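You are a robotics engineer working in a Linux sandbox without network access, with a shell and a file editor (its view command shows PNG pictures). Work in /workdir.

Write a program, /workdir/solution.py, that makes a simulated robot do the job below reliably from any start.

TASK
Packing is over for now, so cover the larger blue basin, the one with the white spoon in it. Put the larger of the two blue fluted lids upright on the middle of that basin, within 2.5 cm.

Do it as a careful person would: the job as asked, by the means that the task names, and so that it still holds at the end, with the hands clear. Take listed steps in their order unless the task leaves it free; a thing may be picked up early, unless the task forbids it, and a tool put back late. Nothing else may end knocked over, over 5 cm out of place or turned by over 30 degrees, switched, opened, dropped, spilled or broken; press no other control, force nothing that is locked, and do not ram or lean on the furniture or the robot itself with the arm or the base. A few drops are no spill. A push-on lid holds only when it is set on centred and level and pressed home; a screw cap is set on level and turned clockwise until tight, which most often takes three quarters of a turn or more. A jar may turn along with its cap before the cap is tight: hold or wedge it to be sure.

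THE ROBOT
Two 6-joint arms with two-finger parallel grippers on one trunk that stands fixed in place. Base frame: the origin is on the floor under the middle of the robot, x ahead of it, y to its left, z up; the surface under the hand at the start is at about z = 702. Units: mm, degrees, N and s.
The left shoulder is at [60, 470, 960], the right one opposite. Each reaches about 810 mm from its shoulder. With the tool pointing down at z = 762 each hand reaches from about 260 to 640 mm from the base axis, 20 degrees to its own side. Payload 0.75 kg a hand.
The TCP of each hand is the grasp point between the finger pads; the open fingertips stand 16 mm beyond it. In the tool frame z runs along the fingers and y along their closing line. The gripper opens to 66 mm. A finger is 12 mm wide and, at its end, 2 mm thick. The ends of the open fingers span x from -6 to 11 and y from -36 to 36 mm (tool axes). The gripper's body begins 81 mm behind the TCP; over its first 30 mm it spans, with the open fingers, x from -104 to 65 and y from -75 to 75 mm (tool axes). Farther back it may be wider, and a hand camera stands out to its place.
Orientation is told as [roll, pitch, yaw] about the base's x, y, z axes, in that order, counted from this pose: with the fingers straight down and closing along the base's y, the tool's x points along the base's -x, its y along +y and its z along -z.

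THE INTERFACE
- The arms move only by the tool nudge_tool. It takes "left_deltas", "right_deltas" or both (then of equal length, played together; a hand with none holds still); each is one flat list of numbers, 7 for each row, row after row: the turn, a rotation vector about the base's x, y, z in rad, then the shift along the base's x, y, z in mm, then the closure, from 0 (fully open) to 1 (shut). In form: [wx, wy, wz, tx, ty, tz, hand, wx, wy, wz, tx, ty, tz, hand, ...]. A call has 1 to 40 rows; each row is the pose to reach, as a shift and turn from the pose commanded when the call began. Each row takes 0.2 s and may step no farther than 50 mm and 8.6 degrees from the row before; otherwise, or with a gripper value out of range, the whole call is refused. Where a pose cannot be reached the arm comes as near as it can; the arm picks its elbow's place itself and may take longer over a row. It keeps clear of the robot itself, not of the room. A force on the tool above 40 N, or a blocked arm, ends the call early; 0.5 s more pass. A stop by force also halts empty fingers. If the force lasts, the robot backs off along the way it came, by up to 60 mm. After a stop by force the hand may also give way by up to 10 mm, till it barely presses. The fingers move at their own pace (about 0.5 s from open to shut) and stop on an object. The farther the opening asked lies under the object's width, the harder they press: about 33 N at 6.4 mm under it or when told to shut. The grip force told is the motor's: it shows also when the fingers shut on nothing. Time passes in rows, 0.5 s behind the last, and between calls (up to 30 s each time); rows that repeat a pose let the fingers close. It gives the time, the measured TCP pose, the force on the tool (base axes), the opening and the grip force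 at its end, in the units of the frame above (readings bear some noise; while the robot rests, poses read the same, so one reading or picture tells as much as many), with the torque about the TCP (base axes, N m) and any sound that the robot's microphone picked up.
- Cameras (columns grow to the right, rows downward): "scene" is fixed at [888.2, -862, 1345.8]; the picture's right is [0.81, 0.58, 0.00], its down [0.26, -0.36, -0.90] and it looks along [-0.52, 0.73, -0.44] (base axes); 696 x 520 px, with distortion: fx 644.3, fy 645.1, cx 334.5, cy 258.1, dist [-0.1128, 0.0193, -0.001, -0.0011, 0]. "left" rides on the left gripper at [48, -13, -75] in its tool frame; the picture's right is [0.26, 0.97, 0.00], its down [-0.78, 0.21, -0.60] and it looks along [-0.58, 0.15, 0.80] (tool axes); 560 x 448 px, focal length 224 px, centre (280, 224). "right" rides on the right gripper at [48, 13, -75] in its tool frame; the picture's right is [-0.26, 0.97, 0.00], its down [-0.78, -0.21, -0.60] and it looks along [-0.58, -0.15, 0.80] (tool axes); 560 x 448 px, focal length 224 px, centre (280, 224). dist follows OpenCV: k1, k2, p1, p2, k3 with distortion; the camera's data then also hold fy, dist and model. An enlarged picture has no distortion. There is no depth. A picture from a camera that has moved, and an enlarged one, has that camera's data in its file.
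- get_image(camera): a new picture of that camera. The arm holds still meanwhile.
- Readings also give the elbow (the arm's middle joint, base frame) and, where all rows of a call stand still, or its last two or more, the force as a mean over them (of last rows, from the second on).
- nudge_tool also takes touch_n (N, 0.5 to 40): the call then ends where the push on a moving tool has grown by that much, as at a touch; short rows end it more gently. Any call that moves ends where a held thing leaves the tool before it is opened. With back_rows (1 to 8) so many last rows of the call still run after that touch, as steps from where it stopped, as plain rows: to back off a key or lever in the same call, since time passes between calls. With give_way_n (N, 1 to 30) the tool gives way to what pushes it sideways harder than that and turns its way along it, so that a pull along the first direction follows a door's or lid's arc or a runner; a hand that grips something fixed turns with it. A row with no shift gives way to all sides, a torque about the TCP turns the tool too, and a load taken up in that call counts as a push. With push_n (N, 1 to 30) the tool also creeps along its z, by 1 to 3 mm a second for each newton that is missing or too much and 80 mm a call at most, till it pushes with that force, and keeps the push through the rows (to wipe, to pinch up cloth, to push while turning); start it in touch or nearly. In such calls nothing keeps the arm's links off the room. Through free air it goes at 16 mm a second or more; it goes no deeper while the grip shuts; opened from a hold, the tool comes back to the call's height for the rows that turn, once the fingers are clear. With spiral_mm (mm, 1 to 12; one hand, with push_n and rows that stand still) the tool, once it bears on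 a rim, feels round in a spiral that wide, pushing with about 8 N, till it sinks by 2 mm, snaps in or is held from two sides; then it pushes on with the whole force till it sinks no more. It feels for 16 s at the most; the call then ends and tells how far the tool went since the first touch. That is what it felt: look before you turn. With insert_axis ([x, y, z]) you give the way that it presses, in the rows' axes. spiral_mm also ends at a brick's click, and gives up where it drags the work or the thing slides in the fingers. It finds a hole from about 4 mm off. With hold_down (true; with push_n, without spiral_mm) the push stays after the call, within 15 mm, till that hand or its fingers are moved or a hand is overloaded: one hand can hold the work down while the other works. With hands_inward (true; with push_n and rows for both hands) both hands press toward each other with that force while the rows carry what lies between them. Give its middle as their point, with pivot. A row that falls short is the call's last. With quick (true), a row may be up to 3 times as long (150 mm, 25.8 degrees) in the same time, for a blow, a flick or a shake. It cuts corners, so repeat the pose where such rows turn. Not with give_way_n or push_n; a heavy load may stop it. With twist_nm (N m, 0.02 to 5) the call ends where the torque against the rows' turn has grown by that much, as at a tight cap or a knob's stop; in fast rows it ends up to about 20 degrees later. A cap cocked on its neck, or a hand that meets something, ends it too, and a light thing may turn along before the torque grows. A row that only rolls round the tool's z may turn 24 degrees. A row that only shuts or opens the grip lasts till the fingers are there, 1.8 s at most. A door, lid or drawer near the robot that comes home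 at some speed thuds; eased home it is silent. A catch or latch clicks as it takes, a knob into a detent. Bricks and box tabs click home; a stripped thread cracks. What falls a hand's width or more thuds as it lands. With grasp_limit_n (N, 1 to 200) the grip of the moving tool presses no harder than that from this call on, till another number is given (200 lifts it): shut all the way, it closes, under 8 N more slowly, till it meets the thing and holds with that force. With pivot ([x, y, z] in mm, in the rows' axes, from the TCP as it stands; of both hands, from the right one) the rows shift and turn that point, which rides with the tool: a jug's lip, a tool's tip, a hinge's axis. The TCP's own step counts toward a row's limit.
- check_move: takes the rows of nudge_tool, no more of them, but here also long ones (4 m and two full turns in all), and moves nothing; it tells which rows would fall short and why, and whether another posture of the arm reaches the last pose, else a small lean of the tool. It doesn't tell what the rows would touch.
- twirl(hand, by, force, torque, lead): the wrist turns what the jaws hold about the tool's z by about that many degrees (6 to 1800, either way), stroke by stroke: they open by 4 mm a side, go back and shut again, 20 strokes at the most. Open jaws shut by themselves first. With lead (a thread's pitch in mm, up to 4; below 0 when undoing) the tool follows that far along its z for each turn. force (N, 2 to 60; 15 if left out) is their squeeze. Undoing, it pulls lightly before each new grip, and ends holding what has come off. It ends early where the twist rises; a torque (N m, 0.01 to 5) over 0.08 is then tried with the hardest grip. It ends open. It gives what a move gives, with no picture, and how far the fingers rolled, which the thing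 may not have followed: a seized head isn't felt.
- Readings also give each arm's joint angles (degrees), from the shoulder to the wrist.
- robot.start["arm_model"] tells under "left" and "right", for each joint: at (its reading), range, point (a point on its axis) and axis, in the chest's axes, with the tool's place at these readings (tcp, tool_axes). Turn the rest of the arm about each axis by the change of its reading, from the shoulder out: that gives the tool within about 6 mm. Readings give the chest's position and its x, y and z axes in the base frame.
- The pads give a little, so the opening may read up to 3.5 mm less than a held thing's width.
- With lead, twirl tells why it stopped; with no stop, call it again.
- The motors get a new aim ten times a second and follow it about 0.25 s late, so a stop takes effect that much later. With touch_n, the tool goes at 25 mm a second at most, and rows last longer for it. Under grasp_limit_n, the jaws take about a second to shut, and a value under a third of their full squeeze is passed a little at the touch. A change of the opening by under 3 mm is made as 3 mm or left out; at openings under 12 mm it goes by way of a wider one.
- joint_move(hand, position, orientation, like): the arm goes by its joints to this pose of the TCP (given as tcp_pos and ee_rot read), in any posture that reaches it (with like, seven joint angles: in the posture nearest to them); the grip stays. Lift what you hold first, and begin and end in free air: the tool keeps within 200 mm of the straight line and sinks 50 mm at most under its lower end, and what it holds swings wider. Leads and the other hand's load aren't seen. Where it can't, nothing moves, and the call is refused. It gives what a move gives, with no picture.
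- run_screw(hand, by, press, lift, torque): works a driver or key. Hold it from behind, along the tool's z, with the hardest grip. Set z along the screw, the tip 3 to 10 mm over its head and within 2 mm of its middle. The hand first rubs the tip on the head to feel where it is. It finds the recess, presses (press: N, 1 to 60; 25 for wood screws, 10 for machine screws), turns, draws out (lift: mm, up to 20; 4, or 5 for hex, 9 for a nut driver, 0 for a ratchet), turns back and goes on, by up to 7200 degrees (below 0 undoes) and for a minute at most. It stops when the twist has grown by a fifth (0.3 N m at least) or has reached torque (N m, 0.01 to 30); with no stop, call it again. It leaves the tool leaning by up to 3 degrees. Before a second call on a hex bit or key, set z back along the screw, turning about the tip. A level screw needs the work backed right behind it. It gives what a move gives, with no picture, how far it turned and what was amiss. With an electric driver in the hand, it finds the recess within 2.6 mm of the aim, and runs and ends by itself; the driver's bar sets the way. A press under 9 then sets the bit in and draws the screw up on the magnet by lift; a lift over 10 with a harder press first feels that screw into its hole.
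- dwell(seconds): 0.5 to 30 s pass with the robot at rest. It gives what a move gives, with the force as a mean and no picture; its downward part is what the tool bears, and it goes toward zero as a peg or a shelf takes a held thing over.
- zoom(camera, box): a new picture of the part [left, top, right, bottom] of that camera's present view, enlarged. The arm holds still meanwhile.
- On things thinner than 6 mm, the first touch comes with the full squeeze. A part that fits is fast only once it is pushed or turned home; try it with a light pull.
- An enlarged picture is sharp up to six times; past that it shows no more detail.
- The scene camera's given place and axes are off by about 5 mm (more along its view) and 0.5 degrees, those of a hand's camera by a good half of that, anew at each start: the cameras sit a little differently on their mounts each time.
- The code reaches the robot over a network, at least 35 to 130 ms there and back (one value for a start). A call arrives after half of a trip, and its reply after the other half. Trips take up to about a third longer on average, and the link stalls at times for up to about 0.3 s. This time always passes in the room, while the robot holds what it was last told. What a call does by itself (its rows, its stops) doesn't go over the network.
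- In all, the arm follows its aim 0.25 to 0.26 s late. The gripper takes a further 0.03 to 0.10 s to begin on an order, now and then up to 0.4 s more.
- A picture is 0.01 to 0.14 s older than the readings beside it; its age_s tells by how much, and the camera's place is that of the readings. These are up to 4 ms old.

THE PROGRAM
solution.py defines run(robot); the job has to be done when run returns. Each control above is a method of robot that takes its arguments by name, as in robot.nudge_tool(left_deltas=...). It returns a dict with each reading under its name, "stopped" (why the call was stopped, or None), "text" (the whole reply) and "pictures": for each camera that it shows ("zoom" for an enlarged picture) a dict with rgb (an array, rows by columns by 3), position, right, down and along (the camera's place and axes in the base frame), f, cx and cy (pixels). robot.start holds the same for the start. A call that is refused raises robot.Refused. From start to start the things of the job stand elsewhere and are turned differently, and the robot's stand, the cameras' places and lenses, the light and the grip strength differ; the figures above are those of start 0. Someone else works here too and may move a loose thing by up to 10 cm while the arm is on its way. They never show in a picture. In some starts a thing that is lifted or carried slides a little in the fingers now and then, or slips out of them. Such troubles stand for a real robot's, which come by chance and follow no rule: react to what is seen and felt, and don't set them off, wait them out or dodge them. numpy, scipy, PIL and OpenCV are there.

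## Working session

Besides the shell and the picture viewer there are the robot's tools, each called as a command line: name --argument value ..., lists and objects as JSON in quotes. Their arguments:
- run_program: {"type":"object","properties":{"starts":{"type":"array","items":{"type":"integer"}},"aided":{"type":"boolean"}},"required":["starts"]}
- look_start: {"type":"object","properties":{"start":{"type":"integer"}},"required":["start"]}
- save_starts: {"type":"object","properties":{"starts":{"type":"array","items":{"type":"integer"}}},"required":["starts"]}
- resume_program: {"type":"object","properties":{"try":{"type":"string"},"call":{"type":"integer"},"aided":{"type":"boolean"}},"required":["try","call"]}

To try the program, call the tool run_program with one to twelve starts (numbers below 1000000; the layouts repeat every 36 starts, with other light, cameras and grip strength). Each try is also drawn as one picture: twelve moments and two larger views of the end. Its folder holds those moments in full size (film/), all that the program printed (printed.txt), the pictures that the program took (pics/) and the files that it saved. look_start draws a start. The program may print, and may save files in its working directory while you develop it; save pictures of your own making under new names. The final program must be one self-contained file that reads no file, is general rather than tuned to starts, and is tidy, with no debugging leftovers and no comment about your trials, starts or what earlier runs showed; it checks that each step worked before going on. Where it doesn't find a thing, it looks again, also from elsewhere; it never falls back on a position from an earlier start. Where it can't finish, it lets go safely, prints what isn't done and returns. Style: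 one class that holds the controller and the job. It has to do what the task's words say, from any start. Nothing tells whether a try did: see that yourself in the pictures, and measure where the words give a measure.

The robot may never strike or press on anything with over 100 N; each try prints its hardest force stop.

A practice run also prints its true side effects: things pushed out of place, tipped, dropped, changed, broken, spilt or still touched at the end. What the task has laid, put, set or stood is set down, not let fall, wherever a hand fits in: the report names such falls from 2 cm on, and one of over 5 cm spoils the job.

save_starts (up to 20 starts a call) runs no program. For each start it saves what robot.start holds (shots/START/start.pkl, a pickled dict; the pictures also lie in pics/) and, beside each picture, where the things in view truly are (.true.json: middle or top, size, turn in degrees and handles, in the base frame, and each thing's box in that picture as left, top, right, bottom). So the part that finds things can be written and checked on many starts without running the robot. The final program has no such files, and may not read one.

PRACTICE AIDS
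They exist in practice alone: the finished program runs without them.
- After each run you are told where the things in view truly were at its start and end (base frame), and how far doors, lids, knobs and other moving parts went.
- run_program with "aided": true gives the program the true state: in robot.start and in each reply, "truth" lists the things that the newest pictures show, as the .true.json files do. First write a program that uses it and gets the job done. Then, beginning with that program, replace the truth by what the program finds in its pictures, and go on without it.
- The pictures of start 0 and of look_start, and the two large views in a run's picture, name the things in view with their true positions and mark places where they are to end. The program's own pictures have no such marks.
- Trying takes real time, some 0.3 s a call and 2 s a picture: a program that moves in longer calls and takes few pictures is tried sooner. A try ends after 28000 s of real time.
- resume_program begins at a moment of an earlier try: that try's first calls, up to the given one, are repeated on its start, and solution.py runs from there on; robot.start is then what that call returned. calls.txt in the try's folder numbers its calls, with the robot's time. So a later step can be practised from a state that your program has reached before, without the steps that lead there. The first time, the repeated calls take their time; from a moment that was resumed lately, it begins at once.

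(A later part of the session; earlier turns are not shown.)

```bash
cd /workdir && cat src/c_vision.py
```

```text
# --------------------------------------------------------------------------------------- vision

# Where the fingers show in the left hand's camera, with a margin; the right one's is mirrored.
FINGERS_OPEN = [[(0, 148), (222, 143), (222, 186), (128, 385), (70, 448), (0, 448)],
                [(349, 180), (336, 208), (368, 400), (392, 448), (560, 448), (560, 268), (490, 252)]]
FINGERS_SHUT = [[(0, 448), (0, 260), (40, 180), (80, 160), (268, 152), (310, 168), (420, 195), (500, 225),
                 (560, 330), (560, 448)]]
FLAT_DOUBT = (10, 0.4, 0.4, 5)  # for fits that keep a guess's height and tilt


def finger_outlines(hand, opening):
    polygons = FINGERS_OPEN if opening > 55 else FINGERS_SHUT
    return [[(x if hand == "left" else 559 - x, y) for x, y in polygon] for polygon in polygons]


def ramp(values, low, high):
    return np.clip((values - low) / (high - low), 0, 1)


def colour_masks(rgb):
    """How blue each pixel is, and how much it looks like the light plastic rather than the deep blue cloth."""
    red, green, blue = rgb.transpose(2, 0, 1)
    lightness = green / (blue + 1)
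    bluish = ramp((blue - red) / (blue + 10), 0.22, 0.38) * ramp(blue, 30, 50) * ramp(-lightness, -0.97, -0.9)
    return bluish, bluish * ramp(lightness, 0.53, 0.61)


def fine_lines(rgb):
    """Thin lines and edges as two channels: cosine and sine of twice their normal's angle, times 0 to 1."""
    shade = np.log(cv2.GaussianBlur(rgb[..., 1], (0, 0), 0.9) + 30)
    xx, yy, xy = (cv2.Sobel(shade, cv2.CV_32F, dx, dy, scale=0.25) for dx, dy in ((2, 0), (0, 2), (1, 1)))
    bend = np.dstack([xx - yy, 2 * xy]) * np.sign(xx + yy)[..., None]
    return unit(bend) * ramp(np.linalg.norm(bend, axis=2, keepdims=True), 0.002, 0.008)


def doubled(directions):
    x, y = directions[..., 0], directions[..., 1]
    return np.stack([x * x - y * y, 2 * x * y], -1)


def make_view(picture, covered=()):
    """A picture made ready for measuring; covered lists polygons in which nothing can be seen."""
    lens = np.array([[picture["f"], 0, picture["cx"] - 0.5],
                     [0, picture.get("fy", picture["f"]), picture["cy"] - 0.5], [0, 0, 1]])
    rgb = np.ascontiguousarray(picture["rgb"], np.float32)
    if picture.get("dist") is not None:
        rgb = cv2.undistort(rgb, lens, np.array(picture["dist"], float))
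    rgb = cv2.GaussianBlur(rgb, (0, 0), 0.7)
    clear = np.ones(rgb.shape[:2], np.float32)
    for polygon in covered:
        cv2.fillPoly(clear, [np.array(polygon, np.int32)], 0)
    axes = Rotation.from_matrix(np.array([picture["right"], picture["down"], picture["along"]]).T).as_matrix()
    blue, plastic = colour_masks(rgb)
    return SimpleNamespace(pose=frame(picture["position"], axes), lens=lens, rgb=rgb, clear=clear,
                           blue=blue, plastic=plastic, lines=fine_lines(rgb) * clear[..., None])


def project(view, points):
    seen = (points - view.pose[:3, 3]) @ view.pose[:3, :3] @ view.lens.T
    return seen[..., :2] / np.maximum(seen[..., 2:], 1)


def sample(image, pixels, outside=0.0):
    """The image's values at an array of pixel places."""
    flat = np.clip(pixels, -99, 9999).astype(np.float32).reshape(-1, 2)
    padded = np.resize(flat, (-(-len(flat) // 256) or 1, 256, 2))
    values = cv2.remap(image, padded, None, cv2.INTER_LINEAR, borderValue=outside)
    return values.reshape((-1,) + image.shape[2:])[:len(flat)].reshape(pixels.shape[:-1] + image.shape[2:])


def pose_grid(xs, ys, z, yaws):
    x, y, yaw = (axis.ravel() for axis in np.meshgrid(xs, ys, yaws))
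    poses = np.tile(np.eye(4), (len(x), 1, 1))
    poses[:, :3, :3] = turn(yaw[:, None] * UP)
    poses[:, :3, 3] = np.c_[x, y, np.full(len(x), z)]
    return poses


def place_all(poses, points):
    return points @ poses[:, :3, :3].transpose(0, 2, 1) + poses[:, None, :3, 3]


def silhouette_scores(view, shape, poses, filling, plastic):
    """How well the shape fills a blue patch of the picture, for each pose (0 to 1)."""
    angles = np.linspace(0, 2 * np.pi, 24, endpoint=False)
    rays = np.c_[np.cos(angles), np.sin(angles)].astype(np.float32)
    pixels = project(view, place_all(poses, shape.body)).astype(np.float32)
    middle = (pixels.max(1, keepdims=True) + pixels.min(1, keepdims=True)) / 2
    extent = ((pixels - middle) @ rays.T).max(1)
    border = (extent[:, None] / np.maximum(rays @ rays.T, 1e-3)).min(2)[..., None] * rays
    edge, beyond = sample(filling, middle + 0.88 * border, 0.5), sample(plastic, middle + 1.12 * border, 0.5)
    face = sample(plastic, project(view, place_all(poses, shape.face)), 0.5)
    return (edge * (1 - beyond)).mean(1) * face.mean(1)


def search_table(view, shape, area, other=None, count=2):
    """The likeliest level poses of the shape on the table, as (score, pose), the best first.

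    area is (x from, x to, y from, y to); other is (shape, pose) of a thing to be disregarded.
    """
    red, _, blue = view.rgb.transpose(2, 0, 1)
    known = view.clear * ~((red > 80) & (blue < 0.6 * red))  # cardboard may stand in the way
    if other is not None:
        hull = cv2.convexHull(project(view, place(other[1], other[0].body)).clip(-9999, 9999).astype(np.int32))
        cv2.fillConvexPoly(known, hull, 0)
    plastic, filling = (cv2.blur(mask * known + 0.5 * (1 - known), (5, 5))
                        for mask in (view.plastic, view.plastic if shape is LID else view.blue))
    poses = pose_grid(np.arange(area[0], area[1], 14), np.arange(area[2], area[3], 14), TABLE_Z,
                      np.radians(np.arange(-90, 90, 12)))
    spots = sample(plastic, project(view, place_all(poses, shape.face[::4])), 0.5)
    poses = poses[(spots.mean(1) > 0.55)]
    scores = silhouette_scores(view, shape, poses, filling, plastic) if len(poses) else np.zeros(0)
    found = []
    while len(found) < count and scores.any():
        best = poses[scores.argmax()]
        steps = np.arange(-12, 13, 3)
        near = pose_grid(best[0, 3] + steps, best[1, 3] + steps, TABLE_Z, yaw_of(best) + np.radians(steps))
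        finer = silhouette_scores(view, shape, near, filling, plastic)
        found.append((finer.max(), near[finer.argmax()]))
        scores[np.linalg.norm(poses[:, :2, 3] - best[:2, 3], axis=1) < 100] = 0
    return sorted(found, key=lambda entry: -entry[0])


def image_normals(view, points, directions):
    pixels = project(view, points)
    way = unit(project(view, points + directions) - pixels)
    return pixels, np.stack([-way[..., 1], way[..., 0]], -1)


def visible_edges(view, shape, pose, lid=None):
    """The shape's edge points that the view should show, with their directions and kind."""
    eye = view.pose[:3, 3]
    points, directions = place(pose, shape.points), shape.directions @ pose[:3, :3].T
    facing = ((eye - points) * np.cross(directions, pose[:3, 2])).sum(1) > 0
    points = points - np.outer(facing & shape.outer, shape.thickness * pose[:3, 2])
    shown = sample(view.clear, project(view, points)) > 0.99
    if shape is not BASIN:
        shown &= ~behind_lid(pose, points, eye, rise=7) | (facing & shape.outer)
    elif lid is not None:
        shown &= ~behind_lid(lid, points, eye)
    return points[shown], directions[shown], shape.outer[shown]


def strongest_steps(strength, offsets):
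    """Offset and height of each row's peak, between samples."""
    index = strength[:, 1:-1].argmax(1) + 1
    before, peak, after = (strength[np.arange(len(index)), index + step] for step in (-1, 0, 1))
    between = 0.5 * (after - before) / np.maximum(2 * peak - before - after, 1e-6)
    return offsets[index] + np.clip(between, -1, 1) * (offsets[1] - offsets[0]), peak


def find_edges(view, pixels, normals, outer, reach):
    """How far along each normal the picture's edge lies, and a weight for how distinct it is.

    The outline shows as a step in colour, a crease as a dark line. Against more of the same plastic an
    outline is easily taken for another edge, so it counts less there.
    """
    offsets = np.arange(-reach - 3, reach + 3.1, 0.5)
    lines = pixels[:, None] + offsets[:, None] * normals[:, None]
    side = normals[:, None, ::-1] * (1, -1)
    colour = sum(sample(view.rgb, lines + step * side) for step in (-1, 0, 1)) / 3
    blue, clear = sample(view.blue, lines), sample(view.clear, lines) > 0.99
    step = np.linalg.norm(colour[:, 7:-3] - colour[:, 3:-7], axis=2)
    valley = 2 * (colour[:, 8:-2] + colour[:, 2:-8] - 2 * colour[:, 5:-5])[..., 1]
    strength = np.where(outer[:, None], step, np.maximum(valley, 0)) * clear[:, :-10] * clear[:, 10:]
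    inside, outside = blue[:, :-10], blue[:, 10:]
    fitting = np.where(outer[:, None], inside * (1 - 0.6 * outside), np.maximum(inside, outside))
    offsets = offsets[5:-5]
    rough, _ = strongest_steps(strength * fitting * np.exp(-0.3 * (offsets / reach) ** 2), offsets)
    offset, height = strongest_steps(strength * (np.abs(offsets - rough[:, None]) < 1.6), offsets)
    suits = fitting[np.arange(len(rough)), np.abs(offsets - rough[:, None]).argmin(1)] > 0.2
    alike = sample(view.plastic, pixels + (offset[:, None] + 3) * normals)
    return offset, suits * np.where(outer, ramp(height, 6, 50) * (1 - 0.7 * alike), 0.6 * ramp(height, 3, 20))


def fit_edges(view, shape, guess, reach=24, doubt=(30, 30, 6, 6), lid=None):
    """Refine a pose until the shape's edges lie on the picture's.

    reach is how far off the edges may be (pixels), doubt how far off the guess may be (mm aside, mm in
    height, degrees of tilt and of yaw), lid the pose of a lid in the way. The result tells the share and
    count of the outline's points that agree, the share of the creases' (inner), and the spread in mm.
    """
    pose = guess.copy()
    prior = np.diag(np.r_[doubt[:2], np.radians(doubt[2:])][[0, 0, 1, 2, 2, 3]] ** -2.0)
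    result = SimpleNamespace(pose=pose, share=0.0, count=0, spread=np.inf, inner=0.0)
    for width in np.maximum(reach * 0.65 ** np.arange(9), 2).round():
        points, directions, outer = visible_edges(view, shape, pose, lid)
        if len(points) < 20:
            return result
        pixels, normals = image_normals(view, points, directions)
        offset, weight = find_edges(view, pixels, normals, outer, width)
        weight *= outer | (width <= 3) | (shape is FLUTES)
        targets, local = pixels + offset[:, None] * normals, place(np.linalg.inv(pose), points)
        for tolerance in np.maximum(width * np.array([0.6, 0.3, 0.15]), 0.6):
            points = place(pose, local)
            pixels = project(view, points)
            error = ((targets - pixels) * normals).sum(1)
            slope = np.stack([((project(view, points + 0.01 * axis) - pixels) * normals).sum(1) * 100
                              for axis in np.eye(3)], 1)
            jacobian = np.hstack([slope, np.cross(points - pose[:3, 3], slope)])
            trust = weight / (1 + (error / tolerance) ** 2) ** 2
            normal = jacobian.T @ (jacobian * trust[:, None]) + prior
            pull = jacobian.T @ (trust * error) + prior @ difference(pose, guess)
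            pose = stepped(pose, np.linalg.solve(normal, pull))
    agree = (np.abs(error) < np.where(outer, 1.0, 1.4)) & (weight > 0.02)
    spread = np.sqrt(np.linalg.eigvalsh(np.linalg.inv(normal)[:3, :3])[-1])
    return SimpleNamespace(pose=pose, spread=spread, count=agree[outer].sum(),
                           share=agree[outer].sum() / max(outer.sum(), 10), inner=agree[~outer].sum() / max((~outer).sum(), 10))


def agreement(fit):
    return (fit.count + 1) * (0.5 + fit.inner)


def find_on_table(view, shape, guess, lid=None):
    """Fit a thing that stands on the table at the guess, or failing that within 13 cm of it."""
    x, y = guess[:2, 3]
    fits = [fit_edges(view, shape, guess, lid=lid)]
    if fits[0].share < 0.9 or fits[0].spread > 3:
        nearby = search_table(view, shape, (x - 130, x + 130, y - 130, y + 130), None if lid is None else (LID, lid))
        fits += [fit_edges(view, shape, pose, reach, lid=lid) for _, pose in nearby for reach in (8, 20)]
    fits = [fit for fit in fits if fit.share > 0.45 and fit.count >= 55 and fit.spread < 4 and on_table(fit.pose)
            and (shape is BASIN or fit.inner > 0.4)]
    return aligned(max(fits, key=agreement).pose, yaw_of(guess)) if fits else None


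def line_scores(view, shape, poses):
    """How well the shape's outline and creases run along the picture's lines, for each pose."""
    lines = cv2.GaussianBlur(view.lines * cv2.dilate(view.plastic, np.ones((5, 5)))[..., None], (0, 0), 2)
    chosen = np.r_[np.flatnonzero(shape.outer)[::4], np.flatnonzero(~shape.outer)[::1 if shape is FLUTES else 2]]
    scores = []
    for part in np.array_split(poses.astype(np.float32), len(poses) // 3000 + 1):
        pixels, ahead = (project(view, place_all(part, shape.points[chosen] + step * shape.directions[chosen]))
                         for step in (0, 1))
        scores.append(-(sample(lines, pixels) * doubled(unit(ahead - pixels))).sum(2).mean(1))
    return np.concatenate(scores)


def best_fit(view, shape, poses, tries, doubt):
    """Fit the shape from the best of many poses. This also tells blue from blue, where the lid is on the basin."""
    scores, fits = line_scores(view, shape, poses), []
    corners = place_all(poses, shape.body[2:20:5])
    for _ in range(tries):
        best = scores.argmax()
        fits.append(fit_edges(view, shape, poses[best], 4 if shape is FLUTES else 6, doubt))
        scores[np.linalg.norm(corners - corners[best], axis=2).max(1) < 12] = -1
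    return max(fits, key=agreement)


def follow(view, shape, guess, aside=6, up=3):
    """Fit a thing that should be within a few millimetres of the guess."""
    level, heights = (np.linspace(-size, size, 2 * int(size / 1.5) + 1) for size in (aside, up))
    poses = np.array([shifted(guess, (x, y, z)) for x in level for y in level for z in heights])
    if shape is FLUTES:
        return best_fit(view, shape, poses, 3, FLAT_DOUBT)
    fits = [fit_edges(view, shape, guess, 10, (4, 4, 2, 2)), best_fit(view, shape, poses, 2, (4, 4, 2, 2))]
    return max(fits, key=agreement)


def knob_spots(view, distance):
    """The picture's likeliest places for a lid's knob at about this distance: grooves run out from a ring."""
    scale = view.lens[0, 0] / distance
    offsets = np.dstack(np.meshgrid(*2 * [np.arange(-int(55 * scale), int(55 * scale) + 1)]))
    radius, outward = np.linalg.norm(offsets, axis=2) / scale, unit(offsets)

    def roundness(region):
        kernel = (doubled(outward) * region[..., None] / region.sum()).astype(np.float32)
        return sum(cv2.filter2D(view.lines[..., k] * view.blue, -1, kernel[..., k]) for k in (0, 1))

    rays = [-roundness((radius > 22) & (radius < 55) & (outward @ (np.cos(angle), np.sin(angle)) > 0.8))
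            for angle in np.radians(np.arange(0, 360, 60))]
    score = np.exp(np.log(np.clip(rays, 0.02, 0.5)).mean(0)) * (roundness((radius > 9) & (radius < 18)) + 0.3)
    score *= ramp(cv2.blur(np.maximum(view.plastic, 1 - view.clear), 2 * (int(80 * scale),)), 0.6, 0.85)
    rows, columns = np.nonzero((score == cv2.dilate(score, np.ones((9, 9)))) & (score > max(0.04, 0.5 * score.max())))
    order = np.argsort(-score[rows, columns])[:3]
    return np.c_[columns[order], rows[order]]


def fits_by_knob(view):
    """Fits of a lid at any slant, from the places where its knob may be."""
    eye = view.pose[:3, 3]
    tilts = [(x, y, 0) for x in range(-48, 49, 8) for y in range(-48, 49, 8) if np.hypot(x, y) < 50]
    axes = (turn(np.radians(tilts))[:, None] @ turn(np.radians(np.arange(0, 180, 5))[:, None] * UP)).reshape(-1, 3, 3)
    for spot in knob_spots(view, 1.05 * (eye[2] - TABLE_Z - 95)):
        ray = view.pose[:3, :3] @ np.linalg.solve(view.lens, np.r_[spot, 1])
        knobs = eye + ray * ((TABLE_Z + np.arange(45, 150, 12) - eye[2]) / ray[2])[:, None]
        poses = np.tile(np.eye(4), (len(knobs), len(axes), 1, 1))
        poses[..., :3, :3], poses[..., :3, 3] = axes, knobs[:, None] - (KNOB_TOP - 3) * axes[:, :, 2]
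        poses = poses.reshape(-1, 4, 4)
        poses = poses[place_all(poses, LID_EDGE[::3])[..., 2].min(1) > TABLE_Z - 20]
        poses = poses[sample(view.blue, project(view, place_all(poses, LID.face[:16])), 1).mean(1) > 0.6]
        if len(poses):
            yield best_fit(view, LID, poses, 12, (30, 30, 10, 10))


def fit_on_basin(view, basin):
    """The best fit of a lid that lies flat on the basin's rim."""
    steps = np.arange(-48, 49, 3)
    poses = basin @ pose_grid(steps, steps, SEAT_Z, np.radians(np.arange(-24, 25, 3)))
    return best_fit(view, FLUTES, poses, 6, FLAT_DOUBT)


def find_off_table(view, basin):
    """Find a lid that lies on the basin, in it or against it."""
    flat = fit_on_basin(view, basin)
    aslant = [fit for fit in fits_by_knob(view) if fit.share > 0.5 and fit.count >= 55 and fit.inner > 0.45
              and place(fit.pose, LID_EDGE)[:, 2].min() > TABLE_Z - 25]
    if flat.inner > 0.55:
        aslant = [fit for fit in aslant if tilt_of(np.linalg.inv(basin) @ fit.pose) > 10 and fit.inner > flat.inner]
        if not aslant:
            return flat.pose
    return max(aslant, key=agreement).pose if aslant else None
```

```bash
cd /workdir && cat src/d_arm.py src/e_job.py
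```

```text
# ------------------------------------------------------------------------------------------ arms

HANDS = ("left", "right")
JOINTS = [0, 1, 3, 4, 5, 6]  # the readings also list a joint that never moves
ELBOW_BEND = np.radians(40)  # a straighter arm is too near the end of its reach
FINGERS_DOWN = np.diag([-1.0, 1.0, -1.0])


def arm_chain(start, hand):
    model = start["arm_model"][hand]
    chest = frame(start["chest position"], np.array(start["chest axes"]).T)
    tool = frame(model["tcp"], Rotation.from_matrix(np.array(model["tool_axes"]).T).as_matrix())
    at, limits, points, axes = (np.array(model[key], float)[JOINTS] for key in ("at", "range", "point", "axis"))
    limits = np.radians(limits + (5, -5))
    limits[2, 0] = ELBOW_BEND
    return SimpleNamespace(at=np.radians(at), limits=limits, points=place(chest, points),
                           axes=unit(axes @ chest[:3, :3].T), tool=frame(chest[:3, 3]) @ tool)


def forward(chain, angles):
    """The tool's pose at these joint angles, and how it changes with each of them."""
    link, axes, points = np.eye(4), [], []
    for axis, point, rotation in zip(chain.axes, chain.points, turn(chain.axes * (angles - chain.at)[:, None])):
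        axes.append(link[:3, :3] @ axis)
        points.append(place(link, point))
        link = link @ about(point, rotation)
    tool = link @ chain.tool
    return tool, np.hstack([np.cross(axes, tool[:3, 3] - points), axes]).T


def inverse(chain, goal, angles):
    """Joint angles that put the tool at the goal, from the given ones on; None if there are none."""
    for _ in range(25):
        tool, jacobian = forward(chain, angles)
        step = np.linalg.lstsq(jacobian, difference(tool, goal), rcond=None)[0]
        angles = angles + step / max(1.0, np.abs(step).max() / 0.35)
        if np.abs(step).max() < 1e-5:
            return angles
    return None


def slack(chain, tool):
    """How far friction lets each joint trail its aim; at the shoulder it grows with the arm's reach."""
    reach = np.linalg.norm(tool[:2, 3] - chain.points[1, :2])
    return np.radians([0.13, 0.45 + 0.0014 * reach, 0.28, 0.08, 0.12, 0.12])


def within_reach(chain, goal):
    shoulder = chain.points[1]
    wrist = goal[:3, 3] - np.linalg.norm(chain.tool[:3, 3] - chain.points[4]) * goal[:3, 2]
    if np.linalg.norm(wrist - shoulder) > np.linalg.norm(np.diff(chain.points[[1, 2, 4]], axis=0), axis=1).sum():
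        return False
    angles = inverse(chain, goal, chain.at)
    return angles is not None and bool(np.all((angles > chain.limits[:, 0]) & (angles < chain.limits[:, 1])))


def pointing(position, yaw, lean=0.0):
    """A tool pose with the fingers down, then leant about their closing line to point toward yaw."""
    return frame(position, turn(UP * yaw) @ turn((0, -lean, 0)) @ FINGERS_DOWN)


def backed(tool, distance):
    return tool @ frame((0, 0, -distance))


def other_hand(hand):
    return HANDS[1 - HANDS.index(hand)]


def side_of(hand):
    return 1 if hand == "left" else -1


def gripper_points():
    """Points on the outside of the open fingers and of the gripper's body, in the tool's frame."""
    z = np.arange(-80, 17, 8)
    x, y = (np.interp(z, (-70, -30, 16), sizes) for sizes in ((25, 18, 10), (72, 55, 36)))
    fingers = [np.c_[sx * x, sy * y, z] for sx in (1, -1) for sy in (1, -1)]
    return np.vstack(fingers + [(x, y, -81) for x in (65, -104) for y in (75, 0, -75)])


GRIPPER = gripper_points()


# ------------------------------------------------------------------------------------------- job

WORK_AREA = (200, 600, -850, 850)
SHELF_X, SHELF_Z = 177.0, 838.0  # the robot's own shelf overhangs the table up to here
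TRAVEL_Z = 940.0  # an empty hand moves about no lower than this
GRIP_Z = 52.0  # of the TCP over the lid's foot, with the fingertips just over the dome
PAD_X = 3.0  # the middle of the fingertips in the tool's frame
LOOK_FROM = 230.0
CARRY_GAP = 38.0
TOUCH_N = 11.0  # more than the joints' friction shows in a free descent
TRIES = 12


def grip_pose(yaw, lean):
    """The tool in the lid's frame while it holds the knob."""
    return pointing((0, 0, GRIP_Z - 16), yaw, lean) @ frame((-PAD_X, 0, -16))


def bearing(origin, target):
    return np.arctan2(target[1] - origin[1], target[0] - origin[0])


class CoverJob:
    """Drives the arms and cameras, and covers the basin with them."""

    def __init__(self, robot):
        self.robot = robot
        self.reading = robot.start
        self.chains = {hand: arm_chain(robot.start, hand) for hand in HANDS}
        self.closure = dict.fromkeys(HANDS, 0.0)
        self.trail = {hand: np.zeros(6) for hand in HANDS}  # how far each joint is behind its aim
        self.skew = {hand: np.eye(3) for hand in HANDS}  # turns the hand's read axes to its true ones
        self.lid = self.basin = None  # where they were last seen at rest
        self.held = None  # the lid in the frame of the tool that holds it

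    # ---- moving

    def read_tool(self, hand):
        axes = Rotation.from_euler("xyz", self.reading[f"{hand}_ee_rot"], degrees=True).as_matrix()
        return frame(self.reading[f"{hand}_tcp_pos"], axes @ FINGERS_DOWN)

    def tool(self, hand):
        read = self.read_tool(hand)
        return frame(read[:3, 3], self.skew[hand] @ read[:3, :3])

    def as_read(self, hand, goal):
        return frame(goal[:3, 3], self.skew[hand].T @ goal[:3, :3])

    def shoulder(self, hand):
        return self.chains[hand].points[1]

    def reaches(self, hand, goal):
        return within_reach(self.chains[hand], self.as_read(hand, goal))

    def opening(self, hand):
        return self.reading[f"{hand}_opening"]

    def send(self, hand, steps):
        rows = [float(value) for step in steps for value in (*step[3:], *step[:3], self.closure[hand])]
        self.reading = self.robot.nudge_tool(**{f"{hand}_deltas": rows})
        if self.reading["stopped"]:
            self.trail[hand] = np.zeros(6)
            raise RuntimeError(f"the {hand} arm was stopped: {self.reading['stopped']}")

    def glide(self, hand, goal, pace):
        """One straight move at about pace mm a row, with each joint led by its slack."""
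        chain, start, trail = self.chains[hand], self.read_tool(hand), self.trail[hand]
        read = np.radians(self.reading[f"{hand}_joint angles"])[JOINTS]
        angles = inverse(chain, start, read)
        angles = read if angles is None else angles
        way = difference(start, self.as_read(hand, goal))
        count = int(np.ceil(1.5 * max(np.linalg.norm(way[:3]) / pace, np.linalg.norm(way[3:]) / 0.09, 1)))
        aims, lead, play = [forward(chain, angles + trail)[0]], trail, slack(chain, goal)
        shares = np.minimum(np.arange(1, count + 3) / count, 1)
        for share in shares * shares * (3 - 2 * shares):
            following = inverse(chain, stepped(start, share * way), angles)
            if following is None:
                raise RuntimeError(f"the {hand} arm cannot reach that far")
            lead = np.where(np.abs(following - angles) > 3e-4, np.sign(following - angles) * play, lead)
            angles, trail = following, trail + np.clip(lead - trail, -play, play)
            aims.append(forward(chain, angles + trail)[0])
        self.trail[hand] = trail
        for first in range(0, len(aims) - 1, 40):
            self.send(hand, [difference(aims[first], aim) for aim in aims[first + 1:first + 41]])

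    def miss(self, hand, goal):
        """How far the tool is from the goal, in mm; a turn counts by what it does to the lid's end."""
        error = difference(self.tool(hand), goal)
        return max(np.linalg.norm(error[:3]), LID_HALF[0] * np.linalg.norm(error[3:]))

    def move(self, hand, goal, tolerance, pace=15.0):
        """Bring the tool to the goal, correcting until it is within tolerance."""
        for _ in range(6):
            if self.miss(hand, goal) < tolerance:
                return
            self.glide(hand, goal, pace)
        if self.miss(hand, goal) > tolerance + 8:
            raise RuntimeError(f"the {hand} hand does not get to its goal")

    def travel(self, hand, goal, tolerance=15.0):
        """Move an empty hand through the free air over the table."""
        tool = self.tool(hand)
        if tool[2, 3] < TRAVEL_Z - 30 and distance_between(tool, goal) > 30:
            self.glide(hand, backed(tool, min((TRAVEL_Z - tool[2, 3]) / max(-tool[2, 2], 0.5), LOOK_FROM)), 25)
        self.move(hand, goal, tolerance, pace=25)

    def park(self, hand):
        self.travel(hand, pointing((340, 440 * side_of(hand), 1030), -0.5 * side_of(hand)), 40)

    def feel_down(self, hand, goal, depth):
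        """Descend to the goal and creep on, by depth at most; tells whether the tool came to bear on something.

        The press is then eased off, or the fingers would drag the lid along as they open or shut.
        """
        self.glide(hand, goal, 4)
        aim = self.tool(hand)[2, 3]
        while True:
            touched = self.reading[f"{hand}_wrist_force"][2] > TOUCH_N or self.tool(hand)[2, 3] > aim + 7
            if touched or self.tool(hand)[2, 3] < goal[2, 3] - depth:
                break
            self.send(hand, np.outer((0.5, 1, 1), (0, 0, -2, 0, 0, 0)))
            aim -= 2
        self.glide(hand, raised(self.tool(hand), 1.5), 4)
        return touched

    def set_fingers(self, hand, closure):
        self.closure[hand] = closure
        self.send(hand, np.zeros((4, 6)))

    def holds_knob(self, hand):
        return abs(self.opening(hand) - KNOB_WIDTH - 1) < 5

    # ---- seeing

    def look(self, camera):
        picture = self.robot.get_image(camera=camera)["pictures"][camera]
        if camera not in HANDS:
            return make_view(picture)
        view = make_view(picture, finger_outlines(camera, self.opening(camera)))
        view.pose = about(self.tool(camera)[:3, 3], self.skew[camera]) @ view.pose
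        return view

    def level_by(self, hand, pose):
        """Learn the hand's true lean from a thing that stands level, and give that thing's true pose."""
        fix = turn(np.cross(pose[:3, 2], UP))
        self.skew[hand] = fix @ self.skew[hand]
        return about(self.tool(hand)[:3, 3], fix) @ pose

    def go_above(self, pose, height=310.0):
        """Bring the better placed hand's camera over a thing, with the thing across its picture."""
        target = np.r_[pose[:2, 3], TABLE_Z]
        hands = sorted(HANDS, key=lambda hand: np.linalg.norm(self.shoulder(hand) - target))
        for lean, hand in product(np.radians([0, 10, 20, 30, 40]), hands):
            side = -side_of(hand)
            across = yaw_of(aligned(level_pose(0, 0, 0, yaw_of(pose) + side * np.radians(70)), side * 0.9))
            for yaw in (across, bearing(self.shoulder(hand), target)):
                post = backed(pointing(target, yaw, lean), height)
                if self.reaches(hand, post):
                    self.park(other_hand(hand))
                    self.travel(hand, post)
                    return hand
        return None

    def see_basin(self, hand, guess):
        basin = find_on_table(self.look(hand), BASIN, guess)
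        return None if basin is None else self.level_by(hand, basin)

    def see_lid(self, hand, guess):
        """The lid's pose, or None. Where it isn't flat on the table, the basin is measured along with it."""
        view = self.look(hand)
        lid = find_on_table(view, LID, level_pose(*guess[:2, 3], TABLE_Z, yaw_of(guess)))
        if lid is not None:
            return self.level_by(hand, lid)
        basin = find_on_table(view, BASIN, self.basin)
        lid = find_off_table(view, self.basin if basin is None else basin)
        if lid is not None and basin is not None:
            self.basin = self.level_by(hand, basin)
            lid = self.basin @ np.linalg.inv(basin) @ lid
        return None if lid is None else aligned(lid, yaw_of(guess))

    def guesses(self, shape, last):
        """Places to look at: where the thing was, what the cameras show now, then what they show from elsewhere."""
        if last is not None:
            yield last
        for round_, y in enumerate((None, 300, 0, -300)):
            if y is not None:
                self.go_above(level_pose(370, y, TABLE_Z, np.pi / 2), 400)
            other = (BASIN, self.basin) if shape is LID else None
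            found = [entry for camera in ("scene",) + HANDS
                     for entry in search_table(self.look(camera), shape, WORK_AREA, other)]
            yield from [pose for score, pose in sorted(found, key=lambda entry: -entry[0]) if score > 0.3][:3]
            if shape is LID and round_ == 0:
                yield from (self.basin @ frame((0, beside, 0)) for beside in (0, 130, -130))

    def find(self, shape, last, see):
        for guess in self.guesses(shape, last):
            hand = self.go_above(guess)
            pose = None if hand is None else see(hand, guess)
            if pose is not None:
                return pose
        raise RuntimeError(f"the large {shape.name} was not found")

    def close_in(self, hand, shape, pose, goal, stages):
        """Near a goal given in a thing's frame by stages of (distance, tolerance), measuring the thing at each."""
        for distance, tolerance in stages:
            self.move(hand, backed(pose @ goal, distance), tolerance)
            fit = follow(self.look(hand), shape, pose)
            if fit.share + fit.inner < (0.35 if shape is FLUTES else 1.15):
                raise RuntimeError(f"the {shape.name} is no longer where it was")
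            pose = fit.pose if shape is FLUTES else self.level_by(hand, fit.pose)
        return pose

    def covered(self):
        seat = np.linalg.inv(self.basin) @ aligned(self.lid, yaw_of(self.basin))
        return (np.hypot(*seat[:2, 3]) < 12 and abs(seat[2, 3] - SEAT_Z) < 12 and tilt_of(seat) < 5
                and abs(yaw_of(seat)) < np.radians(8))

    # ---- planning

    def free_spot(self, lid):
        """The nearest pose from which the lid can rise without meeting the shelf or, from the table, the rim."""
        steps = np.arange(-240, 241, 8)
        shifts = np.array([(x, y, 0) for x in steps for y in steps])
        edges = place(lid, LID_EDGE) + shifts[:, None]
        free = edges[..., 0].min(1) > SHELF_X + 15
        if on_table(lid):
            free &= beside_basin(self.basin, edges).min(1) > 18
        return shifted(lid, shifts[np.where(free, np.linalg.norm(shifts * (2, 1, 0), axis=1), np.inf).argmin()])

    def route(self, end):
        """The lid's poses on its way from where it lies to just over the end."""
        clear = raised(self.free_spot(self.lid), 15)
        passing = [place(stepped(clear, share * difference(clear, end)), LID_EDGE) for share in np.linspace(0, 1, 9)]
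        crosses = beside_basin(self.basin, np.array(passing)).min() < 10
        height = self.basin[2, 3] + RIM_Z * crosses + CARRY_GAP
        high = raised(clear, max(height - place(clear, LID_EDGE)[:, 2].min(), 0))
        drawn_in = shifted(high, (min(end[0, 3] + 50 - high[0, 3], 0), 0, 0))  # keeps off what stands farther out
        return [clear, high, drawn_in, raised(end, height - end[2, 3])]

    def has_room(self, tool):
        points = place(tool, GRIPPER)
        at_rim = (np.abs(beside_basin(self.basin, points) + 10) < 14) & (points[:, 2] < self.basin[2, 3] + RIM_Z + 3)
        at_shelf = (points[:, 0] < SHELF_X + 5) & (points[:, 2] < SHELF_Z + 5)
        return not np.any(at_rim | at_shelf | (points[:, 2] < TABLE_Z))

    def choose_grip(self, end, leans):
        """The hand and grip with which the lid can go from where it lies to the end, or None."""
        options = []
        for hand, yaw, lean in product(HANDS, range(0, 360, 60), leans):
            outward = bearing(self.shoulder(hand), (self.lid[:3, 3] + end[:3, 3]) / 2)
            askew = np.degrees(np.arccos(np.cos(yaw_of(end) + np.radians(yaw) - outward)))
            lengthwise = yaw % 180 == 0  # the camera then sees less of the lid
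            far = np.linalg.norm(self.shoulder(hand) - self.lid[:3, 3])
            if askew < 75:
                options.append((abs(lean - 1) + 20 * lengthwise + askew / 20 + far / 200, hand, yaw, lean))
        route = self.route(end)
        for _, hand, yaw, lean in sorted(options):
            grip = grip_pose(np.radians(yaw), np.radians(lean))
            tools = [backed(pose @ grip, distance) for pose in (self.lid, end) for distance in (0, 40, LOOK_FROM)]
            if all(self.has_room(tool) and self.reaches(hand, tool) for tool in tools + [pose @ grip for pose in route]):
                return hand, grip
        return None

    def plan(self):
        """The hand, grip and end of the next move: onto the basin, or else nearer to it for the other hand."""
        self.basin = aligned(self.basin, yaw_of(self.lid))
        side = np.sign(self.lid[1, 3] - self.basin[1, 3])
        relays = [level_pose(SHELF_X + 140, self.basin[1, 3] + side * beside, TABLE_Z, yaw_of(self.basin))
                  for beside in (205, 260, 320, 400)]
        relays = [self.free_spot(spot) for spot in relays
                  if not on_table(self.lid) or side * (self.lid[1, 3] - spot[1, 3]) > 40]
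        for leans in ((0, 7, 14, 21), (-21, -14, -7, 28, 35)):
            for end in [raised(self.basin, RIM_Z)] + relays:
                choice = self.choose_grip(end, leans)
                if choice is not None:
                    return (*choice, end)
        raise RuntimeError("neither hand can carry the lid from where it lies")

    # ---- watching the basin while the lid hides it from the hand that carries

    def post_watch(self, hand):
        """Set a hand aside with its camera on the basin."""
        side, target = side_of(hand), self.basin[:3, 3] + RIM_Z * UP
        outermost = max(side * self.lid[1, 3], side * self.basin[1, 3])
        for beyond in (280, 340, 400):
            position = np.array([350, side * (outermost + beyond), 1070])
            post = pointing(position, bearing(position, target), np.arccos(unit(position - target)[2]))
            if self.reaches(hand, post):
                return self.travel(hand, post, 25)
        self.park(hand)

    def keep_watch(self, hand, sighted):
        """Follow the basin from where the other hand sighted it; gives the pose in which it sees it now."""
        if sighted is None:
            return None
        view, to_own = self.look(other_hand(hand)), self.basin @ np.linalg.inv(sighted)
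        lid = np.linalg.inv(to_own) @ self.tool(hand) @ self.held
        fit = fit_edges(view, BASIN, sighted, 4, (6, 0.5, 0.2, 2), lid)
        if fit.share > 0.75 and distance_between(fit.pose, sighted) < 6:
            return sighted
        seen = find_on_table(view, BASIN, sighted, lid)
        if seen is None:
            raise RuntimeError("the basin was lost from sight")
        level = level_pose(*(to_own @ seen)[:2, 3], self.basin[2, 3], yaw_of(to_own @ seen))
        seen = fit_edges(view, BASIN, np.linalg.inv(to_own) @ level, 8, (30, 0.5, 0.2, 6), lid).pose
        self.basin = level_pose(*(to_own @ seen)[:2, 3], self.basin[2, 3], yaw_of(to_own @ seen))
        return seen

    # ---- handling the lid

    def look_along(self, hand, goal, see, pose):
        """Measure a thing from where the way to the goal begins."""
        self.travel(hand, backed(goal, LOOK_FROM))
        seen = see(hand, pose)
        if seen is None or distance_between(seen, pose) > 45:
            raise RuntimeError("things are no longer where they were")
        return seen

    def pick(self, hand, grip):
        first = self.lid = self.look_along(hand, self.lid @ grip, self.see_lid, self.lid)
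        self.lid = self.close_in(hand, LID if on_table(first) else FLUTES, first, grip, [(110, 5), (45, 4), (12, 3)])
        if not on_table(first):
            self.basin = shifted(self.basin, self.lid[:3, 3] - first[:3, 3])
        self.move(hand, backed(self.lid @ grip, 12), 2.5)
        self.feel_down(hand, self.lid @ frame((0, 0, 3)) @ grip, 7)
        self.held = np.linalg.inv(self.tool(hand)) @ self.lid
        self.set_fingers(hand, 1.0)
        self.check_hold(hand)

    def check_hold(self, hand):
        """Make sure that the lid is in the fingers, and note how it sits there."""
        if not self.holds_knob(hand):
            raise RuntimeError("the fingers don't hold the knob")
        fit = follow(self.look(hand), LID, self.tool(hand) @ self.held, aside=3, up=6)
        if fit.share > 0.85 and fit.count >= 20:
            self.held = np.linalg.inv(self.tool(hand)) @ fit.pose

    def carry(self, hand, pose, tolerance=6.0):
        goal = pose @ np.linalg.inv(self.held)
        if self.miss(hand, goal) > tolerance:
            self.move(hand, goal, tolerance)
            self.check_hold(hand)

    def set_down(self, hand, end):
        self.carry(hand, raised(end, 14), 3.0)
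        if not self.feel_down(hand, raised(end, 1) @ np.linalg.inv(self.held), 20):
            raise RuntimeError("nothing takes the lid's weight")
        self.release(hand)

    def release(self, hand):
        """Free the knob, and open the fingers wide only once they are clear of the dome."""
        self.lid, self.held = self.tool(hand) @ self.held, None
        self.set_fingers(hand, 0.42)
        self.glide(hand, backed(self.tool(hand), 30), 8)
        self.set_fingers(hand, 0.0)
        self.glide(hand, backed(self.tool(hand), 70), 15)

    def shift_lid(self):
        """Pick the lid up and set it on the basin or, where no hand reaches both, beside it."""
        hand, grip, end = self.plan()
        watcher, sighted, skew = other_hand(hand), None, None
        if on_table(end):
            self.park(watcher)
        else:
            self.post_watch(watcher)
            if on_table(self.lid):
                goal = raised(grip, RIM_Z)
                self.basin = self.look_along(hand, self.basin @ goal, self.see_basin, self.basin)
                self.basin, skew = self.close_in(hand, BASIN, self.basin, goal, [(100, 5)]), self.skew[hand]
            sighted = find_on_table(self.look(watcher), BASIN, self.basin, self.lid)
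        self.pick(hand, grip)
        *lifting, above = self.route(end if on_table(end) else raised(self.basin, RIM_Z))
        for pose in lifting:
            self.carry(hand, pose)
        if skew is not None:
            self.skew[hand] = skew  # the lean that the hand has over the basin
        self.carry(hand, above)
        if not on_table(end):
            end = self.settle_over_basin(hand, sighted)
        self.set_down(hand, end)

    def settle_over_basin(self, hand, sighted):
        """Bring the lid to just over the rim, following the basin if it moves; gives the lid's seat."""
        for _ in range(4):
            for gap in (CARRY_GAP, 14):
                before = self.basin
                self.carry(hand, raised(before, RIM_Z + gap), 4.0)
                sighted = self.keep_watch(hand, sighted)
                if distance_between(before, self.basin) > 6:
                    self.carry(hand, raised(before, RIM_Z + CARRY_GAP))
                    break
            else:
                return raised(self.basin, RIM_Z)
        raise RuntimeError("the basin doesn't stay in its place")

    def let_go(self, hand):
        """After trouble, open a hand; a lid that is still in it is first set back where it lay."""
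        if self.held is not None and self.closure[hand]:
            self.set_fingers(hand, 1.0)
            if self.holds_knob(hand) and self.tool(hand)[2, 3] > (self.lid @ np.linalg.inv(self.held))[2, 3] + 8:
                try:
                    back, self.lid = self.free_spot(self.lid), self.tool(hand) @ self.held
                    for pose in self.route(back)[1:]:
                        self.carry(hand, pose)
                    self.set_down(hand, back)
                    return
                except (RuntimeError, self.robot.Refused):
                    if self.holds_knob(hand):
                        self.feel_down(hand, self.tool(hand), 150)
            self.release(hand)
        elif self.closure[hand] or self.opening(hand) < 55:
            self.set_fingers(hand, 0.0)

    def run(self):
        trouble = "it could not be set on"
        for attempt in range(TRIES + 1):
            try:
                for hand in HANDS:
                    self.let_go(hand)
                self.basin = self.find(BASIN, self.basin, self.see_basin)
                self.lid = self.find(LID, self.lid, self.see_lid)
                if self.covered():
                    print("Done: the large lid lies on the middle of the large basin.")
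                    return
                if attempt < TRIES:
                    self.shift_lid()
            except (RuntimeError, self.robot.Refused) as error:
                trouble = error
                print(f"Starting afresh, since {error}.")
        print(f"Not done: the large lid is not on the middle of the large basin ({trouble}).")


def run(robot):
    CoverJob(robot).run()
```

```bash
cd /workdir && ls; ls dev; cat dev/debug.py dev/drops.py dev/ov.py dev/ov2.py dev/crop.py dev/t12.py dev/tr.py; ls runs 2>/dev/null | head -50; nproc
```

```text
build.sh
dev
pics
runs
shots
solution.py
src
start0
base.py
bc.npy
bx.npy
crop.py
debug.py
drops.py
e1.py
e2.py
e3.py
geo.py
geo2.py
geo3.py
kin.py
m0.png
m1.png
m2.png
mont.py
ov.py
ov2.py
reach.py
sheet.py
stats.py
summ.py
t1.py
t10.py
t11.py
t12.py
t2.py
t3.py
t4.py
t5.py
t6.py
t7.py
t8.py
t9.py
tr.py
vis.py


# ==== debug wrapper (dev builds only)
import pickle as _pk, traceback as _tb
np.set_printoptions(precision=1, suppress=True, linewidth=200)
_LOG = []
def _show(p):
    return f'{p[:3,3]} yaw {np.degrees(yaw_of(p)):.1f} tilt {np.degrees(turn_between(level_pose(0,0,0,yaw_of(p)),p))[:2]}'
_fit0 = fit_edges
def fit_edges(view, shape, guess, *a, **kw):
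    kw = dict(zip(('reach', 'doubt', 'lid'), a), **kw)
    r = _fit0(view, shape, guess, **kw)
    k = getattr(view, 'index', -1)
    _LOG.append(('fit', k, shape.name, guess, dict(kw, flutes=shape is FLUTES), vars(r)))
    if r.share > 0.5 or shape is FLUTES and r.inner > .3: _F.write(f'  fit v{k} {shape.name} {_show(r.pose)} d {np.linalg.norm(r.pose[:3,3]-guess[:3,3]):.1f} sh {r.share:.2f} n {r.count} sp {r.spread:.1f} in {r.inner:.2f}\n')
    return r
_mv0 = make_view
def make_view(picture, covered=()):
    v = _mv0(picture, covered); v.picture = picture; v.covered = covered
    return v
_look0 = CoverJob.look
def _look(self, camera, *a, **k):
    g0 = self.robot.get_image; got = []
    class R:
        def get_image(_, **kw): got.append(g0(**kw)); return got[0]
    r0 = self.robot; self.robot = R()
    try: v = _look0(self, camera, *a, **k)
    finally: self.robot = r0
    tr = got[0].get('truth') or []
    if isinstance(tr, dict): tr = tr.get('things', [])
    tr = {t['name']: t for t in tr if t['name'].startswith('large')}
    now = ' '.join(f"{n[6]}:{t['centre']} y{t['yaw']} t{t['tilt']}" for n, t in sorted(tr.items()))
    if len(tr) == 2 and now != getattr(self, '_now', None) and not any(self.closure.values()): _F.write('TRUE ' + now + '\n'); self._now = now
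    v.index = sum(e[0] == 'view' for e in _LOG)
    ok, png = cv2.imencode('.png', np.asarray(v.picture['rgb']))
    _LOG.append(('view', v.index, camera, dict(v.picture, rgb=png), v.covered, v.pose.copy(), self.tool(camera) if camera in HANDS else None, tr))
    _F.write(f'look v{v.index} {camera} t {self.reading["clock"]}\n')
    return v
CoverJob.look = _look
_glide0 = CoverJob.glide
def _glide(self, hand, goal, *a, **k):
    e0 = difference(self.tool(hand), goal); t0 = self.read_tool(hand); tr0 = self.trail[hand].copy()
    try:
        return _glide0(self, hand, goal, *a, **k)
    finally:
        e = difference(self.tool(hand), goal)
        _LOG.append(('glide', hand, t0, tr0, self.as_read(hand, goal), self.read_tool(hand), self.closure[hand]))
        _F.write(f'    glide {hand} to {goal[:3,3]} way {e0[:3]} err {e[:3]} {np.degrees(e[3:])} F {self.reading[hand+"_wrist_force"]} op {self.opening(hand)} {self.reading["stopped"] or ""}\n')
CoverJob.glide = _glide
_send0 = CoverJob.send
def _send(self, hand, steps):
    _send0(self, hand, steps)
    if len(steps) == 3 and steps[2][2] == -2: _F.write(f'      creep {self.tool(hand)[:3,3]} F {self.reading[hand+"_wrist_force"]}\n')
CoverJob.send = _send
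def _trace(name):
    f0 = getattr(CoverJob, name, None)
    if f0 is None: return
    def f(self, *a, **k):
        _F.write(f'> {name} {[x if isinstance(x,(str,float,int)) else getattr(x,"name","") for x in a]}\n')
        r = f0(self, *a, **k)
        _F.write(f'< {name} {_show(r) if isinstance(r,np.ndarray) and r.shape==(4,4) else r if isinstance(r,(bool,str,type(None))) else ""} op {self.opening("left")} {self.opening("right")}\n')
        return r
    setattr(CoverJob, name, f)
for _n in 'find see_lid see_basin pick shift_lid close_in check_hold keep_watch feel_down set_down covered'.split(): _trace(_n)
_print0 = print
def print(*a):
    _print0(*a); _F.write('PRINT ' + ' '.join(map(str, a)) + '\n')
_run0 = run
def run(robot):
    global _F
    _F = open('trace.txt', 'w'); del _LOG[:]
    try:
        _run0(robot)
    except Exception:
        print(_tb.format_exc()[-700:])
    finally:
        _F.close(); _pk.dump(_LOG, open('log.pkl', 'wb'))

_plan0 = CoverJob.plan
def _plan(self):
    h, g, e = _plan0(self)
    _F.write(f'PLAN {h} yaw {np.degrees(np.arctan2(-g[0,1], g[1,1])):.0f} lean {np.degrees(np.arccos(-g[2,2])):.0f} end {_show(e)}\n')
    return h, g, e
CoverJob.plan = _plan


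# ==== experiment: forced drops
def _drop(job, dx, dy, yaw, gap):
    hand, grip, end = job.plan()
    if on_table(end): job.shift_lid(); return False
    job.park(other_hand(hand)); job.pick(hand, grip)
    where = shifted(raised(job.basin, RIM_Z), (dx, dy, 0)) @ level_pose(0, 0, 0, np.radians(yaw))
    for pose in job.route(raised(job.basin, RIM_Z)): job.carry(hand, pose)
    job.carry(hand, raised(where, max(gap, 30))); job.carry(hand, raised(where, gap))
    _F.write(f'DROP {dx} {dy} {yaw} {gap}\n')
    job.release(hand)
    return True
def _exp(robot):
    job = CoverJob(robot)
    rng = np.random.default_rng(int(abs(robot.start['left_tcp_pos'][0] * 10 + robot.start['right_tcp_pos'][2] * 1000)))
    job.basin = job.find(BASIN, None, job.see_basin); job.lid = job.find(LID, None, job.see_lid)
    n = 0
    for _ in range(7):
        dy = rng.choice(DYS) + rng.uniform(-8, 8); dx = -dy * rng.uniform(-0.1, 0.45)
        try:
            if not _drop(job, round(dx), round(dy), round(rng.uniform(-4, 4)), 38):
                job.lid = job.find(LID, job.lid, job.see_lid); continue
            n += 1
        except RuntimeError as e: print('setup', e)
        job.run()
        if n >= 3 or not job.covered(): break
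DYS = [15, 30, 45, 60, 75, 90, 105]
_run0 = _exp
"""python3 ov.py run [views...]: overlays of the last fits in each view"""
import sys,pickle,glob; sys.path.insert(0,'/workdir/dev')
from vis import *
def load(run):
    d=(glob.glob(f'/workdir/runs/{run}')+glob.glob(f'/workdir/runs/{run}*'))[0]
    return pickle.load(open(d+'/log.pkl','rb'))
def view_of(e):
    p=dict(e[3]); p['rgb']=cv2.imdecode(p['rgb'],1)
    v=make_view(p,e[4]); v.pose=e[5].copy(); v.tool=e[6]; v.camera=e[2]; return v
if __name__=='__main__':
    L=load(sys.argv[1]); want=[int(a) for a in sys.argv[2:]]
    out=[];lab=[]
    for e in L:
        if e[0]=='view' and (e[1] in want or not want):
            v=view_of(e); fits={f[2]:f for f in L if f[0]=='fit' and f[1]==e[1]}
            s=1.15 if len(want)>4 or not want else 1.6
            if e[2]=='scene': s*=.8
            out.append(draw(v,[(LID if n=='lid' else BASIN,f[5]['pose']) for n,f in fits.items()],s,fits['basin'][4].get('lid') if 'basin' in fits else None)); lab.append(str(e[1]))
    sheet(out,'/workdir/dev/m0.png',2 if 0<len(want)<=4 else 3,1,lab)
"""python3 ov2.py cols scale run:view ..."""
from ov import *
out=[];lab=[]
for a in sys.argv[3:]:
    r,ks=a.split(':'); L=load(r)
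    V=[e for e in L if e[0]=='view']
    for k in ks.split(','):
        e=V[int(k)]; v=view_of(e); fits={}
        for f in L:
            if f[0]=='fit' and f[1]==e[1] and (f[2] not in fits or f[5]['share']*f[5]['count']>fits[f[2]][5]['share']*fits[f[2]][5]['count']): fits[f[2]]=f
        s=float(sys.argv[2])*(.8 if e[2]=='scene' else 1)
        out.append(draw(v,[(LID if n=='lid' else BASIN,f[5]['pose']) for n,f in fits.items()],s,fits['basin'][4].get('lid') if 'basin' in fits else None)); lab.append(f'{r}:{e[1]}')
sheet(out,'/workdir/dev/m0.png',int(sys.argv[1]),1,lab)
"""python3 crop.py scale run:view,...  raw crop around the lid next to overlay"""
from ov import *
out=[];lab=[]; s=float(sys.argv[1])
for a in sys.argv[2:]:
    r,ks=a.split(':'); L=load(r); V=[e for e in L if e[0]=='view']
    for k in ks.split(','):
        e=V[int(k)]; v=view_of(e); F=[f for f in L if f[0]=='fit' and f[1]==e[1] and f[2]=='lid']
        f=max(F,key=lambda f:f[5]['count']*(.5+f[5]['inner'])); p=f[5]['pose']
        c=project(v,p[:3,3][None])[0]; x0=int(np.clip(c[0]-130,0,300)); y0=int(np.clip(c[1]-100,0,248))
        raw=cv2.resize(cv2.imdecode(e[3]['rgb'],1)[:,:,::-1],None,fx=s,fy=s,interpolation=cv2.INTER_CUBIC)
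        for im in (raw,draw(v,[(LID,p)],s)):
            out.append(np.ascontiguousarray(im[int(y0*s):int(y0*s)+int(200*s),int(x0*s):int(x0*s)+int(260*s)])); lab.append(f'{r}:{k}')
sheet(out,'/workdir/dev/m0.png',2,1,lab)
from ov import *
import vis
def rel(b,p):
    s=np.linalg.inv(b)@aligned(p,yaw_of(b)); return f'{s[:3,3]} y{np.degrees(yaw_of(s)):.0f} t{tilt_of(s):.0f}'
for a in sys.argv[1:]:
    r,ks=a.split(':'); L=load(r); V=[e for e in L if e[0]=='view']
    for k in map(int,ks.split(',')):
        v=view_of(V[k]); g=[f[5]['pose'] for f in L if f[0]=='fit' and f[2]=='basin' and f[1]<=k and f[5]['share']>.9 and V[f[1]][2]==V[k][2]][-1]
        for al in (0,):
            vis.ALIKE=al
            b=find_on_table(v,BASIN,g)
            if b is None: b=g; print('nobasin',end='')
            f=fit_on_basin(v,b); K=list(fits_by_knob(v)); q=max(K,key=agreement) if K else None
            print(r[4:],k,al,'seat',rel(b,f.pose),f'{f.share:.2f}/{f.inner:.2f}/{agreement(f):.0f}','| free',q and rel(b,q.pose)+f' {q.share:.2f}/{q.inner:.2f}/{agreement(q):.0f}')
"""python3 tr.py run [from to]: compact trace; keeps only the best fit per view and shape"""
import sys,re,glob
d=glob.glob(f'/workdir/runs/{sys.argv[1]}')[0]
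L=open(d+'/trace.txt').read().split('\n'); out=[]; best={}
for l in L:
    m=re.match(r'  fit (v\d+) (\w+) .* sh ([\d.]+) n (\d+) sp \S+ in ([\d.]+)',l)
    if m:
        k=m[1],m[2]; sc=int(m[4])*(.5+float(m[5]))
        if k in best:
            if sc>best[k][0]: out[best[k][1]]=l; best[k]=(sc,best[k][1])
        else: best[k]=(sc,len(out)); out.append(l)
    elif l.startswith('look') and ' scene' not in l or l.startswith(('> check_hold','< check_hold','> see_','> feel','> covered','> keep','< keep','< shift')): 
        if l.startswith('look') and '-l' in sys.argv: out.append(l)
    else: out.append(re.sub(r'\[\s+','[',re.sub(r'(?<=\S) +',' ',l)).replace("glide ",""))
a=[int(x) for x in sys.argv[2:] if x.lstrip('-').isdigit()] or [0,9999]
for i,l in enumerate(out):
    if a[0]<=i<a[1]: print(i,re.sub(r'(?<=\S) +',' ',l)[:175])
003_start0
004_start2
005_start12
005_start31
005_start9
006_start9
007_start0
007_start11
007_start14
007_start21
007_start26
007_start3
007_start33
007_start7
008_start0
008_start11
008_start21
008_start3
008_start33
008_start7
009_start11
009_start14
009_start18
009_start20
009_start31
009_start7
2
```

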